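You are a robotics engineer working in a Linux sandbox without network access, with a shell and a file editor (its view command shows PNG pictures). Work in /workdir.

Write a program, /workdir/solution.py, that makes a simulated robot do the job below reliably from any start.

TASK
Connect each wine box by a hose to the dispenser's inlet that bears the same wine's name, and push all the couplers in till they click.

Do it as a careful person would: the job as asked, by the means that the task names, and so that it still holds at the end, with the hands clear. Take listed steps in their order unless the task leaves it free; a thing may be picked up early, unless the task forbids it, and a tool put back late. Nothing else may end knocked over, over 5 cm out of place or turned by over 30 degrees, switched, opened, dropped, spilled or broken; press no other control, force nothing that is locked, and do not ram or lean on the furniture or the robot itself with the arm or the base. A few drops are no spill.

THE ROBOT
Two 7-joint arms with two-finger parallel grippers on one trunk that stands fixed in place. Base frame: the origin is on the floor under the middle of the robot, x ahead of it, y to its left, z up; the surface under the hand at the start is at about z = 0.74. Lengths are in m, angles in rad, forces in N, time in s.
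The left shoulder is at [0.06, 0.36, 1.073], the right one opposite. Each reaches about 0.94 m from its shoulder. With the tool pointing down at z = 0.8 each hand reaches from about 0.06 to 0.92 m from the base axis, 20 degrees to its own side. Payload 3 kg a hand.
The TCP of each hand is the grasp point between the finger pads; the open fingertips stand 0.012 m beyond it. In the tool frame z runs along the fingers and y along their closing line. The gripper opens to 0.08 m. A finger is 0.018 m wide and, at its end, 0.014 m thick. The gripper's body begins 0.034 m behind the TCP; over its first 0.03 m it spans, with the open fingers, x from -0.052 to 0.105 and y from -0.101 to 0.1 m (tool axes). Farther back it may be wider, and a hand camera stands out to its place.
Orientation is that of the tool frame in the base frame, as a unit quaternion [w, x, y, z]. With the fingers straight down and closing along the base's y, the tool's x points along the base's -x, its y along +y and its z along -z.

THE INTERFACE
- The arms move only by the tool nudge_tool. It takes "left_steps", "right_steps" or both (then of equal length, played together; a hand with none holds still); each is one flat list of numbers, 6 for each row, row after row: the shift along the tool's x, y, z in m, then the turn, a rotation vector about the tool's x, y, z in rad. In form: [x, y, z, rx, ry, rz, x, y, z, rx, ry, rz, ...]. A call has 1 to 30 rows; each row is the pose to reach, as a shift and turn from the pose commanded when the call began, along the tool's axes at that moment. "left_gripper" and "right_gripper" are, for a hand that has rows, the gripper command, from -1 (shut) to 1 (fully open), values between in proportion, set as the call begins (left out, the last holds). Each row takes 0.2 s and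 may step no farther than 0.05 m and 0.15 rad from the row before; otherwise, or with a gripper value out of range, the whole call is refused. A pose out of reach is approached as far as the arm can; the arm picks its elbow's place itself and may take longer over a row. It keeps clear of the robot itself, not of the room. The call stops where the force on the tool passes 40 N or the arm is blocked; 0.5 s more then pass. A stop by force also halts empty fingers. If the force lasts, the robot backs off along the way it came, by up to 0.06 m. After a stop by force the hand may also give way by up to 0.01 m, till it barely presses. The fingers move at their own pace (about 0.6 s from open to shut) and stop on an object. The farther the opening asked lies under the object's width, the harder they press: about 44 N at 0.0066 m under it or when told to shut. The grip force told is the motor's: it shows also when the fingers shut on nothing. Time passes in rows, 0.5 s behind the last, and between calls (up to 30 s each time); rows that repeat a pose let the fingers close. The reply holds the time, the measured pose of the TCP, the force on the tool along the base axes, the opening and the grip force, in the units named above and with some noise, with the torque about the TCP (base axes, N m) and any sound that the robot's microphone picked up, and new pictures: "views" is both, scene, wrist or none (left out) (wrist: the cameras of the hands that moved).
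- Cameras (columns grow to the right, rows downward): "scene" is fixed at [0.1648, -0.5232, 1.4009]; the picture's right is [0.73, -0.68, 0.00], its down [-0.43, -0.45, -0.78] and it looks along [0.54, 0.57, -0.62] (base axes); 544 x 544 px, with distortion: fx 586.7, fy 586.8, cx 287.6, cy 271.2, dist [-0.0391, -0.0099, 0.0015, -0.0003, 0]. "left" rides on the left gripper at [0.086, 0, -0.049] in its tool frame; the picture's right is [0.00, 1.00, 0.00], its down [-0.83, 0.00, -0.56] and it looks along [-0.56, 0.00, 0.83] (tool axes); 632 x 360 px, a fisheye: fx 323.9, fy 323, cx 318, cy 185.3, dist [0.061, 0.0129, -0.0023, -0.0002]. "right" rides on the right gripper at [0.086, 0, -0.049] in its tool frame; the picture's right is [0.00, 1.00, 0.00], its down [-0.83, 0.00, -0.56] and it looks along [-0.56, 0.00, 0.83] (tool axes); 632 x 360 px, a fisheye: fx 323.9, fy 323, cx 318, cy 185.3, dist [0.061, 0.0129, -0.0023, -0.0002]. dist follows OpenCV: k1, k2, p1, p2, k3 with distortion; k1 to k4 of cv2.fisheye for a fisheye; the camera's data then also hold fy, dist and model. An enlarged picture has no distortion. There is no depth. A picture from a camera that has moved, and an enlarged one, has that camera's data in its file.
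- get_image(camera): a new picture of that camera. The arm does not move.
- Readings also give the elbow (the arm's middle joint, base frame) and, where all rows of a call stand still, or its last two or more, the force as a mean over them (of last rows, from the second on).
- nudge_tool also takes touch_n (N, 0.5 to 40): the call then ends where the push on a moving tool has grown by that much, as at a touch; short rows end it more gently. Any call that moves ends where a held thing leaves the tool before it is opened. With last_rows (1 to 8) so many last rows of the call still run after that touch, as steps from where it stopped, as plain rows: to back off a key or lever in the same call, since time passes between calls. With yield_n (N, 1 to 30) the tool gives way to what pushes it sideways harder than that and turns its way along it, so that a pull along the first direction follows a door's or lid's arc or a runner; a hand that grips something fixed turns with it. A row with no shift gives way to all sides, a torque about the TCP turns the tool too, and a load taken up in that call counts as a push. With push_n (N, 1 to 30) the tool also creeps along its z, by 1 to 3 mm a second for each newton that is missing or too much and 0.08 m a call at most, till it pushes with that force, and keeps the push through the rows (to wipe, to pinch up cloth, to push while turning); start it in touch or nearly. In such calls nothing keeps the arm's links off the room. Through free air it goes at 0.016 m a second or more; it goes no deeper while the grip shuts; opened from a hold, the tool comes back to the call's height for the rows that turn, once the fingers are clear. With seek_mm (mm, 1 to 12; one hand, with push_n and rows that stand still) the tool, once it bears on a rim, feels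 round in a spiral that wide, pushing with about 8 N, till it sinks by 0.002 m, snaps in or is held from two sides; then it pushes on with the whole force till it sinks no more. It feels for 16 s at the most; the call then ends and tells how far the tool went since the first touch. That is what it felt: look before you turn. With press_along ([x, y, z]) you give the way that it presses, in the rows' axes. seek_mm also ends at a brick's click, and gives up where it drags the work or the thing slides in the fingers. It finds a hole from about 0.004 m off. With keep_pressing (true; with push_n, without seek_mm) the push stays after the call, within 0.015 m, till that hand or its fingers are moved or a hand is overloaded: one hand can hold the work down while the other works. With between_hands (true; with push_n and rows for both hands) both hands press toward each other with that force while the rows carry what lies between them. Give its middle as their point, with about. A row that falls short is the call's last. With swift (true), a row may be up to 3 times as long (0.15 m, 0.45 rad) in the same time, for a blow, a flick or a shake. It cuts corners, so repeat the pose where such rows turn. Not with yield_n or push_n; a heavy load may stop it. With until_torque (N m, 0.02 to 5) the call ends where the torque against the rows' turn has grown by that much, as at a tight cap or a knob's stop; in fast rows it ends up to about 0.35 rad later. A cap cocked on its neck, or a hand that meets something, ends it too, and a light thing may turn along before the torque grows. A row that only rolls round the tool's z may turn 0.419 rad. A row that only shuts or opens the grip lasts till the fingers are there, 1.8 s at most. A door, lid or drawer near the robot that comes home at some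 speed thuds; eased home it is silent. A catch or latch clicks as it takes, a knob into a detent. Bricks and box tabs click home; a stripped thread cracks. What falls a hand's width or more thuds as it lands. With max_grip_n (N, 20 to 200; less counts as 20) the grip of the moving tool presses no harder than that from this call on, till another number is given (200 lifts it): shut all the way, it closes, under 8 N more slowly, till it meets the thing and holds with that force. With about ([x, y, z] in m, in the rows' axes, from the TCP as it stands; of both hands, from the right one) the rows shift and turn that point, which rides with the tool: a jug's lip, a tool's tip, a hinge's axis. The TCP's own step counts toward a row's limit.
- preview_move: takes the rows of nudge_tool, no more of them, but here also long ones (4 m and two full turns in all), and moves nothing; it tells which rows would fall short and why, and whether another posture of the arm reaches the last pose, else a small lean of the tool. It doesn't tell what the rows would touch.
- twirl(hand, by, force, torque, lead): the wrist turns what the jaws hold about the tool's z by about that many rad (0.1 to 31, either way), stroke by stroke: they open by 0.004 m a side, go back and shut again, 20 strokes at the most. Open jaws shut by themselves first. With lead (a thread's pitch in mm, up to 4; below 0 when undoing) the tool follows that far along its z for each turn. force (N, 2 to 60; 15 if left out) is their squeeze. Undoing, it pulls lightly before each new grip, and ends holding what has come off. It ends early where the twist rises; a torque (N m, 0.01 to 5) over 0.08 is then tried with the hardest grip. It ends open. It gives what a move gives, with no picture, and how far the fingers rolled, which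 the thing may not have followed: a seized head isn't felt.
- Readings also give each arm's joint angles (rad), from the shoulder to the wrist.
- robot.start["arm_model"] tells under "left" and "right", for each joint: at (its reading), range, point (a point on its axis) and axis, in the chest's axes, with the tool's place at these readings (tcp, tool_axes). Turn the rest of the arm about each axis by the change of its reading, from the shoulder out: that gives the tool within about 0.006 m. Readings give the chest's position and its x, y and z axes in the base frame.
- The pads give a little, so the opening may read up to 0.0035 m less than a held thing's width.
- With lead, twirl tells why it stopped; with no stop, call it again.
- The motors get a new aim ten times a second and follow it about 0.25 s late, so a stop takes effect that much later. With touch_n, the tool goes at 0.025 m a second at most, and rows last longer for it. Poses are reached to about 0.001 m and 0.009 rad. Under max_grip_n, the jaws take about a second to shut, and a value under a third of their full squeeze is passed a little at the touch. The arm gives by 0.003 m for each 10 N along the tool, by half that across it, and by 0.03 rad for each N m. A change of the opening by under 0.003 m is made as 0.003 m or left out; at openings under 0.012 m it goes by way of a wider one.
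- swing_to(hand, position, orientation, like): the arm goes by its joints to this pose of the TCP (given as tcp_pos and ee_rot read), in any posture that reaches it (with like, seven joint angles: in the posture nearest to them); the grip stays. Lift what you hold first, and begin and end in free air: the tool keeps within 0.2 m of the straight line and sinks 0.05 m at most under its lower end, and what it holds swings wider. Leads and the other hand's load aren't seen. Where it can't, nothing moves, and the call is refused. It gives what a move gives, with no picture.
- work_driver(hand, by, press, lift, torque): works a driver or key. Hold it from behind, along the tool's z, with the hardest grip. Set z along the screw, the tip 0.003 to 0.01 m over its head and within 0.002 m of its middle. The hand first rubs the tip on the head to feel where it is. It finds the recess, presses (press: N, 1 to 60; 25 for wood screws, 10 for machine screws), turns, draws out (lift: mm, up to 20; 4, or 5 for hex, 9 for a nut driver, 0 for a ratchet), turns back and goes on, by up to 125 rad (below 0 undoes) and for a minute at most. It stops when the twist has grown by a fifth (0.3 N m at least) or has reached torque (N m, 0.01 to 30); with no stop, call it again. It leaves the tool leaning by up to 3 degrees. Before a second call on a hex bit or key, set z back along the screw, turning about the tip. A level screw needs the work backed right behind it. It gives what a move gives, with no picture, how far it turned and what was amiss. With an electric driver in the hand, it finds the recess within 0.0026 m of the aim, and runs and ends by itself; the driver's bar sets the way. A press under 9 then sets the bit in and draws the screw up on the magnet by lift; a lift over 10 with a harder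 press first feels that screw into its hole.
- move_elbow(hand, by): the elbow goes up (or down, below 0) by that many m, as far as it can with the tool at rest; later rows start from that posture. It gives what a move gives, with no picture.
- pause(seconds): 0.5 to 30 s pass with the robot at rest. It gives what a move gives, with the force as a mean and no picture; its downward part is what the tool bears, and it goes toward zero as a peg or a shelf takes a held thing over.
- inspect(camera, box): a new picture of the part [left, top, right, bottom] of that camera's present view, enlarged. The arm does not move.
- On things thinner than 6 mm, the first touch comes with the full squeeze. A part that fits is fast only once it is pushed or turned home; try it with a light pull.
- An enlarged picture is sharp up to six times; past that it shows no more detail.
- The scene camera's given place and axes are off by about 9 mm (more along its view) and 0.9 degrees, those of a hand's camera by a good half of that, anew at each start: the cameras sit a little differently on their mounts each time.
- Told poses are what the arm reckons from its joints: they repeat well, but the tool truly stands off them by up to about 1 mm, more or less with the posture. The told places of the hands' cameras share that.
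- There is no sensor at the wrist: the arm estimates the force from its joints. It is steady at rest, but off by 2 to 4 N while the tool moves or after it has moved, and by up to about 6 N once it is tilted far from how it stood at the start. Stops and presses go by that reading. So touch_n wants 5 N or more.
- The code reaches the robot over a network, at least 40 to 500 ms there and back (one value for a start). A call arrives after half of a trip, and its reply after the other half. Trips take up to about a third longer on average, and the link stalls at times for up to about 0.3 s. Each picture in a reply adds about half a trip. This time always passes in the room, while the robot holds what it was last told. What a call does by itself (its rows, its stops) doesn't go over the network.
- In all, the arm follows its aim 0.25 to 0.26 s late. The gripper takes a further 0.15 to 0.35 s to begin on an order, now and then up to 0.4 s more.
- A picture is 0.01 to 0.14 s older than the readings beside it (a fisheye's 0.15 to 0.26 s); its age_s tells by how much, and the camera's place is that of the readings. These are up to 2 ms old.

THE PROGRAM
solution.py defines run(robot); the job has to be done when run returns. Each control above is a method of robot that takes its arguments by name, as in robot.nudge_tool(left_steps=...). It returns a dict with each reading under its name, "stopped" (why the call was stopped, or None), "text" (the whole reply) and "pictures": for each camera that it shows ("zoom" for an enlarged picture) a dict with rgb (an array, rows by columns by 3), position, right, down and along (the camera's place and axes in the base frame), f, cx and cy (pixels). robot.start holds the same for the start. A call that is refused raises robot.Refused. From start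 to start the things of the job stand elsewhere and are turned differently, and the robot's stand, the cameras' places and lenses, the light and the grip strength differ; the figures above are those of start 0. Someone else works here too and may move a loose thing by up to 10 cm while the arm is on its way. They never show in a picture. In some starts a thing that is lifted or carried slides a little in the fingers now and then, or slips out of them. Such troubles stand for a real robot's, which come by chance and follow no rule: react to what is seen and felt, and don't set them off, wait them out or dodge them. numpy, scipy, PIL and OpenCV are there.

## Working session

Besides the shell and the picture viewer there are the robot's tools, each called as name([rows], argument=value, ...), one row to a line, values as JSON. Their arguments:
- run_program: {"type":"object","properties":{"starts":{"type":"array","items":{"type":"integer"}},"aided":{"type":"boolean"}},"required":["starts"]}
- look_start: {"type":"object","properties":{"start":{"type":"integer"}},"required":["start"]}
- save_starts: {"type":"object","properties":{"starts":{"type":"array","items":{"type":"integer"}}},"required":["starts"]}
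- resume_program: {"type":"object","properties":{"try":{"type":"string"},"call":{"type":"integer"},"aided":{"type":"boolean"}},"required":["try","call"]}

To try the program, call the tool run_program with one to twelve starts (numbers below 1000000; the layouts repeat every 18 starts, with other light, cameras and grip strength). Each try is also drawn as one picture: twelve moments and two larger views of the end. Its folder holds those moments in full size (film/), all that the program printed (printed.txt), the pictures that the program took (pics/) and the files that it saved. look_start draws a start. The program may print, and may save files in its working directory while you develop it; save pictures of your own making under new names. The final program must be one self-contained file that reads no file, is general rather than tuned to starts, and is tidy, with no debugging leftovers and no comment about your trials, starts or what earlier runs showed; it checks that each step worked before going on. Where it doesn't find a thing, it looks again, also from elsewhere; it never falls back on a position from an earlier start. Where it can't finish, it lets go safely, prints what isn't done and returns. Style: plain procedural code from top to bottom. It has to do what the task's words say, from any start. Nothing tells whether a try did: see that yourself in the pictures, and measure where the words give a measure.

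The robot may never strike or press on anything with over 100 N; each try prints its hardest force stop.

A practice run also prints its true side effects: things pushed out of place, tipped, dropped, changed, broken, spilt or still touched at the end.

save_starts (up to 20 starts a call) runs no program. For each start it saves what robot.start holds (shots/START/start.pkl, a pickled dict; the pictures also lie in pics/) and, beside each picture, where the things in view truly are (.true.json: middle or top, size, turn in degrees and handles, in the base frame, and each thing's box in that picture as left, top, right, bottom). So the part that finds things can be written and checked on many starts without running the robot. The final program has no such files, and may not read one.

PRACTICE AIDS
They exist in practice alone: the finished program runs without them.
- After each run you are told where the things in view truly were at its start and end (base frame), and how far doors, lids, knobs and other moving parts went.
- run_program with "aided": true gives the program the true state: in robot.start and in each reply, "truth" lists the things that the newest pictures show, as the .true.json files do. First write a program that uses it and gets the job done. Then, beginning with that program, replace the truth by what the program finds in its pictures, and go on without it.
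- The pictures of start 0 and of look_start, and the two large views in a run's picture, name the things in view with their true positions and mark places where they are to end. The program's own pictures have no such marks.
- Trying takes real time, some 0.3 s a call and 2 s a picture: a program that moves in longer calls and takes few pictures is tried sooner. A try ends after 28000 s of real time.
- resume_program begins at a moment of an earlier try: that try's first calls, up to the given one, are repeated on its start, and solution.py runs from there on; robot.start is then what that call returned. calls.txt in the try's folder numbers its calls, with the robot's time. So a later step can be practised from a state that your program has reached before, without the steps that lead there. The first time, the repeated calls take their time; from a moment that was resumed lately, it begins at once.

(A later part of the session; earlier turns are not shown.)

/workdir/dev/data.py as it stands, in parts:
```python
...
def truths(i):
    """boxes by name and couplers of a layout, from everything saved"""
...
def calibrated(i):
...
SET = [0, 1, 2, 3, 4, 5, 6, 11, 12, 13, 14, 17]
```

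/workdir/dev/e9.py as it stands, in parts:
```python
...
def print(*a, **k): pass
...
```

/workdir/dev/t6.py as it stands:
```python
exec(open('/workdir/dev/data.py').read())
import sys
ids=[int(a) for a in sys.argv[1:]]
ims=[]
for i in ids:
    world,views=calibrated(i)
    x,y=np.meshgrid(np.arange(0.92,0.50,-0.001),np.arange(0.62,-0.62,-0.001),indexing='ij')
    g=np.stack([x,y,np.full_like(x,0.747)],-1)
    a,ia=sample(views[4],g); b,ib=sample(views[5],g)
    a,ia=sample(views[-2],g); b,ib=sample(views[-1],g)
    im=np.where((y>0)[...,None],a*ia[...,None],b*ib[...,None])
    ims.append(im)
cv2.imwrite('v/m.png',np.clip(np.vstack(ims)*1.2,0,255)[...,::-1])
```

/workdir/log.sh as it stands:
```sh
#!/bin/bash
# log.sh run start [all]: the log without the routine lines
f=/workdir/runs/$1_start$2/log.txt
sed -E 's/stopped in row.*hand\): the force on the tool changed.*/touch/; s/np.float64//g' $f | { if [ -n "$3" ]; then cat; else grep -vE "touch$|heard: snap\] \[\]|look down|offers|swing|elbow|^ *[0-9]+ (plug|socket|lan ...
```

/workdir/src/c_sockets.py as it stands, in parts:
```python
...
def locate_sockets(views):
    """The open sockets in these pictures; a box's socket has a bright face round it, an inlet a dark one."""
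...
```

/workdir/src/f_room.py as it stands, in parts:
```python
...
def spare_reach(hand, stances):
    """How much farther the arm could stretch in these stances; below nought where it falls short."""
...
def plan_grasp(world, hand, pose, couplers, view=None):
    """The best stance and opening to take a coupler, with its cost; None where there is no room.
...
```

View /workdir/start0/pics/000_scene.png

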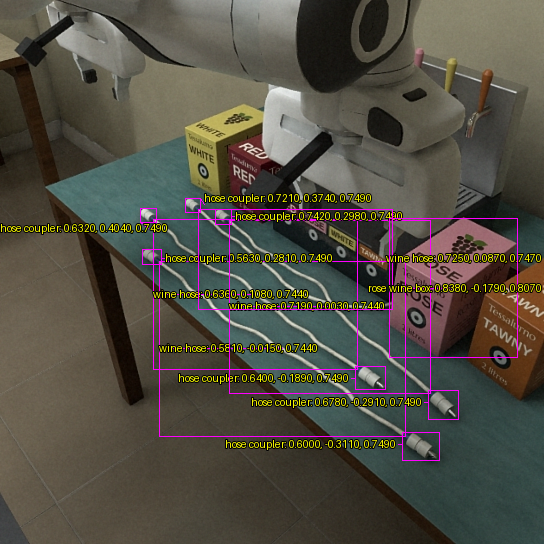

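```bash
cd /workdir && python3 dev/t6.py 0 1 2 3 && cp v/m.png v/top0123.png && python3 - <<'E'
exec(open('/workdir/dev/data.py').read())
for i in range(18):
    B,C=truths(i)
    print(i, {k:(np.round(v[0][:2],2).tolist(), round(v[1])) for k,v in sorted(B.items(), key=lambda kv:-kv[1][0][1])})
E
ls runs/022_start14 runs/022_start14/film; ./log.sh 022 14 | head -90
```

```text
0 {'white': ([0.87, 0.42], 4), 'red': ([0.88, 0.28], 0), 'rose': ([0.84, -0.18], 0), 'tawny': ([0.86, -0.32], -6)}
1 {'white': ([0.84, 0.38], 7), 'red': ([0.87, 0.23], -1), 'rose': ([0.86, -0.22], -1), 'tawny': ([0.86, -0.36], -1)}
2 {'white': ([0.84, 0.32], 15), 'red': ([0.88, 0.18], 0), 'rose': ([0.87, -0.27], 1), 'tawny': ([0.87, -0.4], 4)}
3 {'white': ([0.84, 0.43], 30), 'red': ([0.87, 0.27], 4), 'rose': ([0.87, -0.18], 0), 'tawny': ([0.82, -0.32], -8)}
4 {'white': ([0.86, 0.41], -3), 'red': ([0.85, 0.28], -6), 'rose': ([0.87, -0.19], 0), 'tawny': ([0.84, -0.31], -2)}
5 {'white': ([0.86, 0.32], 12), 'red': ([0.85, 0.17], -2), 'rose': ([0.85, -0.27], 4), 'tawny': ([0.88, -0.41], 0)}
6 {'white': ([0.84, 0.41], 6), 'red': ([0.86, 0.28], 0), 'rose': ([0.85, -0.18], 3), 'tawny': ([0.83, -0.32], -2)}
7 {'white': ([0.87, 0.42], 1), 'red': ([0.85, 0.28], -1), 'rose': ([0.88, -0.18], 0), 'tawny': ([0.85, -0.3], 1)}
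8 {'white': ([0.88, 0.41], 0), 'red': ([0.85, 0.26], 0), 'rose': ([0.88, -0.18], 0), 'tawny': ([0.85, -0.31], 0)}
9 {'white': ([0.87, 0.36], 2), 'red': ([0.85, 0.22], 6), 'rose': ([0.83, -0.23], -5), 'tawny': ([0.84, -0.38], -11)}
10 {'white': ([0.85, 0.42], 4), 'red': ([0.86, 0.28], 1), 'rose': ([0.84, -0.18], 2), 'tawny': ([0.87, -0.31], -4)}
11 {'white': ([0.85, 0.45], 29), 'red': ([0.86, 0.27], -3), 'rose': ([0.87, -0.18], -5), 'tawny': ([0.88, -0.31], 0)}
12 {'white': ([0.88, 0.41], 1), 'red': ([0.86, 0.28], 1), 'rose': ([0.87, -0.17], 5), 'tawny': ([0.85, -0.34], -35)}
13 {'white': ([0.85, 0.4], 0), 'red': ([0.88, 0.28], 0), 'rose': ([0.86, -0.18], 1), 'tawny': ([0.84, -0.34], -18)}
14 {'white': ([0.83, 0.4], 1), 'red': ([0.83, 0.27], 3), 'rose': ([0.88, -0.18], -1), 'tawny': ([0.86, -0.31], 4)}
15 {'white': ([0.84, 0.41], 10), 'red': ([0.88, 0.28], 0), 'rose': ([0.86, -0.18], 6), 'tawny': ([0.86, -0.32], -1)}
16 {'white': ([0.87, 0.41], 2), 'red': ([0.84, 0.27], 3), 'rose': ([0.87, -0.18], 1), 'tawny': ([0.87, -0.33], -4)}
17 {'white': ([0.85, 0.37], 17), 'red': ([0.85, 0.23], 0), 'rose': ([0.84, -0.23], -12), 'tawny': ([0.83, -0.38], -10)}
runs/022_start14:
calls.txt
film
film.png
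grip001.pkl
grip002.pkl
grip003.pkl
grip005.pkl
grip007.pkl
grip008.pkl
grip009.pkl
grip011.pkl
grip013.pkl
grip014.pkl
grip016.pkl
grip018.pkl
grip019.pkl
grip020.pkl
grip021.pkl
grip022.pkl
grip023.pkl
grip024.pkl
grip026.pkl
grip028.pkl
log.txt
pics
printed.txt
ring004.pkl
ring006.pkl
ring010.pkl
ring012.pkl
ring015.pkl
ring017.pkl
ring025.pkl
ring027.pkl
ring029.pkl
solution.py

runs/022_start14/film:
00_0s.png
01_22s.png
02_72s.png
03_99s.png
04_126s.png
05_157s.png
06_220s.png
07_276s.png
08_343s.png
09_426s.png
10_586s.png
11_651s.png
   26 ease left [0.745 0.268 0.790] 3.5 depth 0.021 aim 3.5
   46 ease left [0.747 0.404 0.790] 0.500 depth 0.028 aim 0.500
   58 ease left [0.766 0.269 0.790] 3.5 depth 0.022 aim 3.5
   70 ease right [0.772 -0.313 0.790] 4.0 depth 0.014 aim 4.0
   81 ease left [0.775 0.404 0.790] 0.500 depth 0.015 aim 0.500
   99 === pair [0.085 -0.184]
  105 grasp right [0.685 -0.229 0.756 -82.0 35.0 0.000] gap 0.034 cost 0.839
  114 grip right tip [32.9 -0.704 -8.1] way [0.621 -0.503] match 0.636 free 18.7 gap 16.4
  126 grasp left [0.703 0.299 0.756 53.0 35.0 0.000] gap 0.045 cost 1.6
  135 grip left tip [31.0 0.261 -9.2] way [0.397 -0.272] match 0.654 free 16.8 gap 16.4
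  147 grip left tip [30.8 0.026 -8.6] way [0.520 -0.278] match 0.621 free 16.5 gap 16.4
  157 push {'push_n': 28, 'yield_n': 3} short -13.6 [-0.362 34.8 -0.007] [-28.2 2.0 -1.3] heard: snap
  169 grip right tip [32.6 -0.984 -8.1] way [-0.232 -0.193] match 0.657 free 18.4 gap 16.4
  179 push {'push_n': 28, 'yield_n': 3} short -13.4 [-0.506 34.8 -0.082] [-29.3 -2.5 -0.100] heard: snap
  190 === pair [0.404 0.015]
  196 grasp left [0.632 0.209 0.756 96.0 35.0 0.000] gap 0.045 cost 0.450
  210 grip left tip [30.0 -2.8 -14.5] way [-3.3 -12.3] match 0.410 free 17.6 gap 19.1
  231 grasp right [0.637 -0.199 0.756 -77.0 35.0 0.000] gap 0.034 cost 0.431
  240 grip right tip [32.1 -1.1 -8.3] way [0.836 -0.207] match 0.618 free 17.9 gap 16.4
  251 grip right tip [31.5 -0.395 -8.6] way [0.270 -0.279] match 0.630 free 17.2 gap 16.4
  261 push {'push_n': 28, 'yield_n': 3} short -13.9 [-0.179 35.2 -0.184] [-28.1 -1.5 -1.4] heard: snap
  274 grip left tip [33.0 -2.4 -7.5] way [-1.4 0.231] match 0.583 free 18.8 gap 19.8
  284 push {'push_n': 28, 'yield_n': 3} short -19.6 [0.474 33.6 1.2] [-27.2 0.700 0.300] 
  289 again left [0.755 0.408 0.798] [[0.743 0.423 38.0] [0.748 0.478 58.0] [0.564 0.376 89.0]]
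  292 grasp left [0.735 0.424 0.756 38.0 35.0 0.000] gap 0.060 cost 0.935
  302 grip left tip [30.3 -0.406 -7.6] way [-0.185 -4.8] match 0.589 free 16.2 gap 16.9
  309 grip left tip [30.4 -0.325 -6.9] way [0.186 -5.2] match 0.576 free 16.2 gap 16.7
  318 grip left tip [31.9 -0.938 -1.4] way [-0.625 -2.9] match 0.686 free 17.5 gap 17.6
  329 push {'push_n': 28, 'yield_n': 3} short -13.1 [0.508 37.6 0.069] [-27.7 2.0 1.0] heard: snap
  342 === pair [-0.055 -0.313]
  347    ! right [[0.583 -0.048 0.918 -77.3 35.6 -0.169]]  [] [right hand out of reach, approached as far as the arm can: row 13 (row 13: the arm would meet the other arm
  347 grasp right [0.583 -0.061 0.756 -97.0 35.0 0.000] gap 0.060 cost 0.711
  357 grip right tip [30.8 -1.3 -11.2] way [-0.117 -10.1] match 0.402 free 17.5 gap 16.7
  373 grasp left [0.704 0.375 0.756 49.0 35.0 0.000] gap 0.060 cost 1.2
  382 grip left tip [26.2 0.453 -17.6] way [3.8 -15.0] match 0.367 free 15.0 gap 16.4
  382 lay down left [0.650 0.427 60.0]
  394 grasp left [0.647 0.394 0.756 68.0 35.0 0.000] gap 0.060 cost 0.628
  403 grip left tip [32.9 -1.0 -8.5] way [-1.2 -0.010] match 0.630 free 18.7 gap 16.4
  413    ! left [[0.691 -0.042 0.823 0.824 36.1 1.4]] stopped in row 1 (left hand): the force on the tool passed its limit a [] []
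  413 lay down left [0.670 -0.042 0.824]
  418    ! left [[0.683 -0.026 0.820 2.0 37.1 1.4]]  [] [left hand out of reach, approached as far as the arm can: row 1 (row 1: the arm can't take that pose from this]
  420    ! left [[0.675 -0.031 0.894 2.4 36.2 1.0]] stopped in row 1 (left hand): the force on the tool passed its limit a [] []
  421    ! left [[0.671 -0.023 0.917 1.1 35.1 -0.345]] stopped in row 3 (left hand): the force on the tool passed its limit a [] []
  421 again left [0.683 -0.026 0.824] [[0.695 0.085 39.0]]
  424 lay down right [0.670 -0.376 4.0]
  433    ! right [[0.665 -0.376 0.904 4.1 35.1 0.029]]  [heard: thud, thud] []
  436 === pair [-0.055 -0.313]
  446 === pair [-0.055 -0.313]
  452 grasp left [0.700 0.353 0.756 22.0 35.0 0.000] gap 0.027 cost 0.270
  462 grasp left [0.698 0.353 0.756 20.0 35.0 0.000] gap 0.027 cost 0.270
  472 grasp left [0.699 0.353 0.756 21.0 35.0 0.000] gap 0.027 cost 0.270
  477    ! left [[0.699 0.353 0.780 20.7 35.2 -0.035]] stopped in row 2 (left hand): the force on the tool passed its limit a [] []
  481 grasp left [0.699 0.353 0.756 22.0 35.0 0.000] gap 0.027 cost 0.270
  493 === pair [-0.055 -0.313]
  498 grasp right [0.669 -0.421 0.756 -58.0 35.0 0.000] gap 0.027 cost 0.270
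  507 grip right tip [31.5 -1.0 -7.4] way [0.161 0.037] match 0.636 free 17.3 gap 16.6
  526 lay down right [0.583 -0.541 -58.4]
  540 === pair [-0.055 -0.313]
  544    ! left [[0.630 0.007 0.907 42.1 35.3 0.544]]  [] [left hand out of reach, approached as far as the arm can: row 7 (row 7: the arm would meet the other arm; shor]
  544 grasp left [0.658 0.028 0.756 40.0 35.0 0.000] gap 0.045 cost 0.450
  554 grip left tip [31.0 -1.3 -15.3] way [-1.6 -3.7] match 0.518 free 17.4 gap 16.4
  561    ! left [[0.617 0.071 0.800 40.1 35.0 -0.407]]  [heard: pop] []
  566 grasp right [0.583 -0.477 0.756 -90.0 35.0 0.000] gap 0.027 cost 0.270
  574 grip right tip [31.4 -1.1 -7.6] way [0.022 0.289] match 0.575 free 17.1 gap 16.2
  586 grip left tip [31.1 0.051 -17.0] way [0.257 -1.9] match 0.493 free 17.2 gap 16.0
  596 push {'push_n': 28, 'yield_n': 3} short -12.9 [-0.792 34.1 -0.237] [-22.6 1.8 -2.6] heard: snap
  609 grip right tip [27.6 -1.7 -15.0] way [-3.0 -10.3] match 0.413 free 15.0 gap 16.6
  619 grip right tip [30.9 -1.1 -7.5] way [-0.168 0.457] match 0.607 free 16.6 gap 16.6
  629 push {'push_n': 28, 'yield_n': 3} short -14.8 [4.1 34.1 0.062] [-28.0 2.1 0.500] heard: snap
  640 === pair [0.085 -0.184]
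  642 again left [0.590 0.220 1.000] [[0.781 0.171 97.0] [0.718 0.370 23.0]][ WARN:0@1.716] global loadsave.cpp:1063 imwrite_ Unsupported depth image for selected encoder is fallbacked to CV_8U.
```

View /workdir/v/top0123.png

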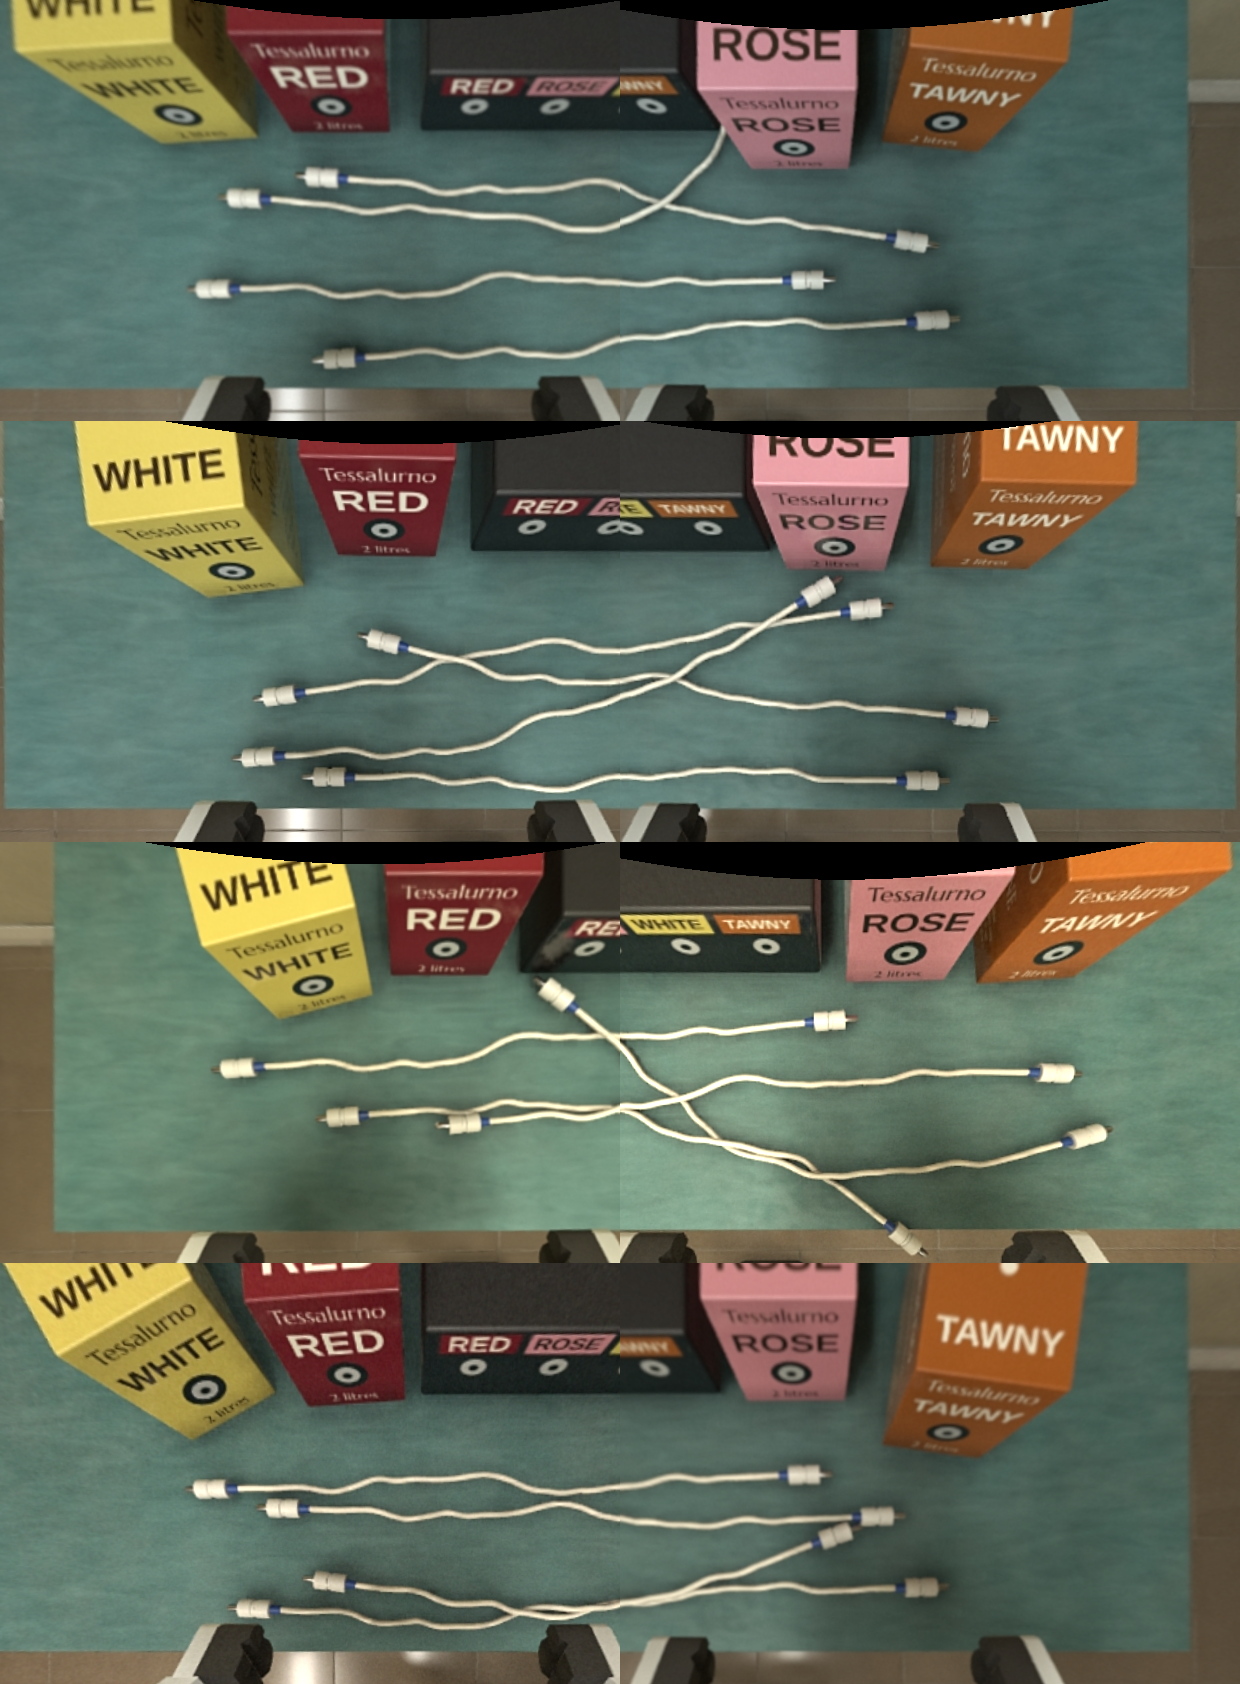

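```bash
cd /workdir && cat > dev/t8.py <<'E'
exec(open('/workdir/dev/data.py').read())
world={"sockets":[]}
for x in (0.58,0.62,0.66,0.70):
    row=[]
    for y in (0.15,0.1,0.05,0,-0.05,-0.1,-0.15,-0.2):
        p=np.array([x,y,90.]); pl=plan_grasp(world,"left",p,[p])
        row.append("%5.2f:%s"%(y,"--" if not pl else "%d/%d"%(pl["stance"][3],pl["stance"][4])))
    print(x,*row)
for y in (0.4,0.5,0.6,0.7,0.8):
    print(y,[round(float(spare_reach("left",np.array([0.62,y,0.8,yaw,35,0]))),3) for yaw in (45,70,90)])
for i in SET:
    w,v=calibrated(i); s=locate_sockets(v[-4:])
    print(i,[round(float(k['place'][1]),3) for k in sorted(s,key=lambda k:-k['place'][1])], round(float(np.median([k['place'][0] for k in s if not k['box']])),3))
E
python3 dev/t8.py; cat runs/022_start14/printed.txt | tail; sed -n 1,12p runs/022_start14/calls.txt | cut -c1-200
```

```text
0.58  0.15:90/35  0.10:90/35  0.05:90/35  0.00:90/35 -0.05:90/35 -0.10:85/35 -0.15:80/25 -0.20:55/25
0.62  0.15:90/35  0.10:90/35  0.05:90/35  0.00:90/35 -0.05:90/35 -0.10:90/25 -0.15:60/25 -0.20:35/35
0.66  0.15:90/35  0.10:90/35  0.05:90/35  0.00:90/35 -0.05:75/35 -0.10:60/35 -0.15:40/35 -0.20:--
0.7  0.15:90/35  0.10:90/35  0.05:90/35  0.00:75/35 -0.05:65/35 -0.10:45/35 -0.15:30/42 -0.20:--
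0.4 [0.293, 0.259, 0.223]
0.5 [0.286, 0.26, 0.227]
0.6 [0.26, 0.241, 0.212]
0.7 [0.219, 0.205, 0.181]
0.8 [0.166, 0.156, 0.135]
0 [0.414, 0.28, 0.155, 0.085, 0.015, -0.055, -0.179, -0.311] 0.79
1 [0.367, 0.234, 0.105, 0.035, -0.035, -0.105, -0.215, -0.361] 0.791
2 [0.295, 0.18, 0.055, -0.015, -0.086, -0.156, -0.276, -0.408] 0.79
3 [0.389, 0.265, 0.154, 0.085, 0.014, -0.055, -0.175, -0.312] 0.79
4 [0.411, 0.284, 0.154, 0.084, 0.014, -0.056, -0.188, -0.311] 0.79
5 [0.301, 0.173, 0.055, -0.015, -0.085, -0.155, -0.277, -0.41] 0.79
6 [0.401, 0.28, 0.155, 0.085, 0.015, -0.055, -0.18, -0.312] 0.79
11 [0.41, 0.275, 0.154, 0.084, 0.014, -0.056, -0.175, -0.31] 0.79
12 [0.41, 0.285, 0.156, 0.086, 0.016, -0.054, -0.18, -0.287] 0.791
13 [0.399, 0.28, 0.156, 0.086, 0.016, -0.054, -0.181, -0.317] 0.79
14 [0.403, 0.268, 0.155, 0.085, 0.015, -0.055, -0.184, -0.314] 0.789
17 [0.349, 0.228, 0.106, 0.035, -0.035, -0.105, -0.209, -0.367] 0.791
Not done: 3 sockets are still open.
1 2.2 s nudge_tool
2 2.5 s get_image
3 2.8 s get_image
4 5.0 s nudge_tool
5 5.2 s get_image
6 5.5 s get_image
7 9.7 s nudge_tool
8 9.9 s get_image
9 10.2 s get_image
10 15.4 s nudge_tool
11 18.9 s swing_to
12 22.1 s swing_to
```

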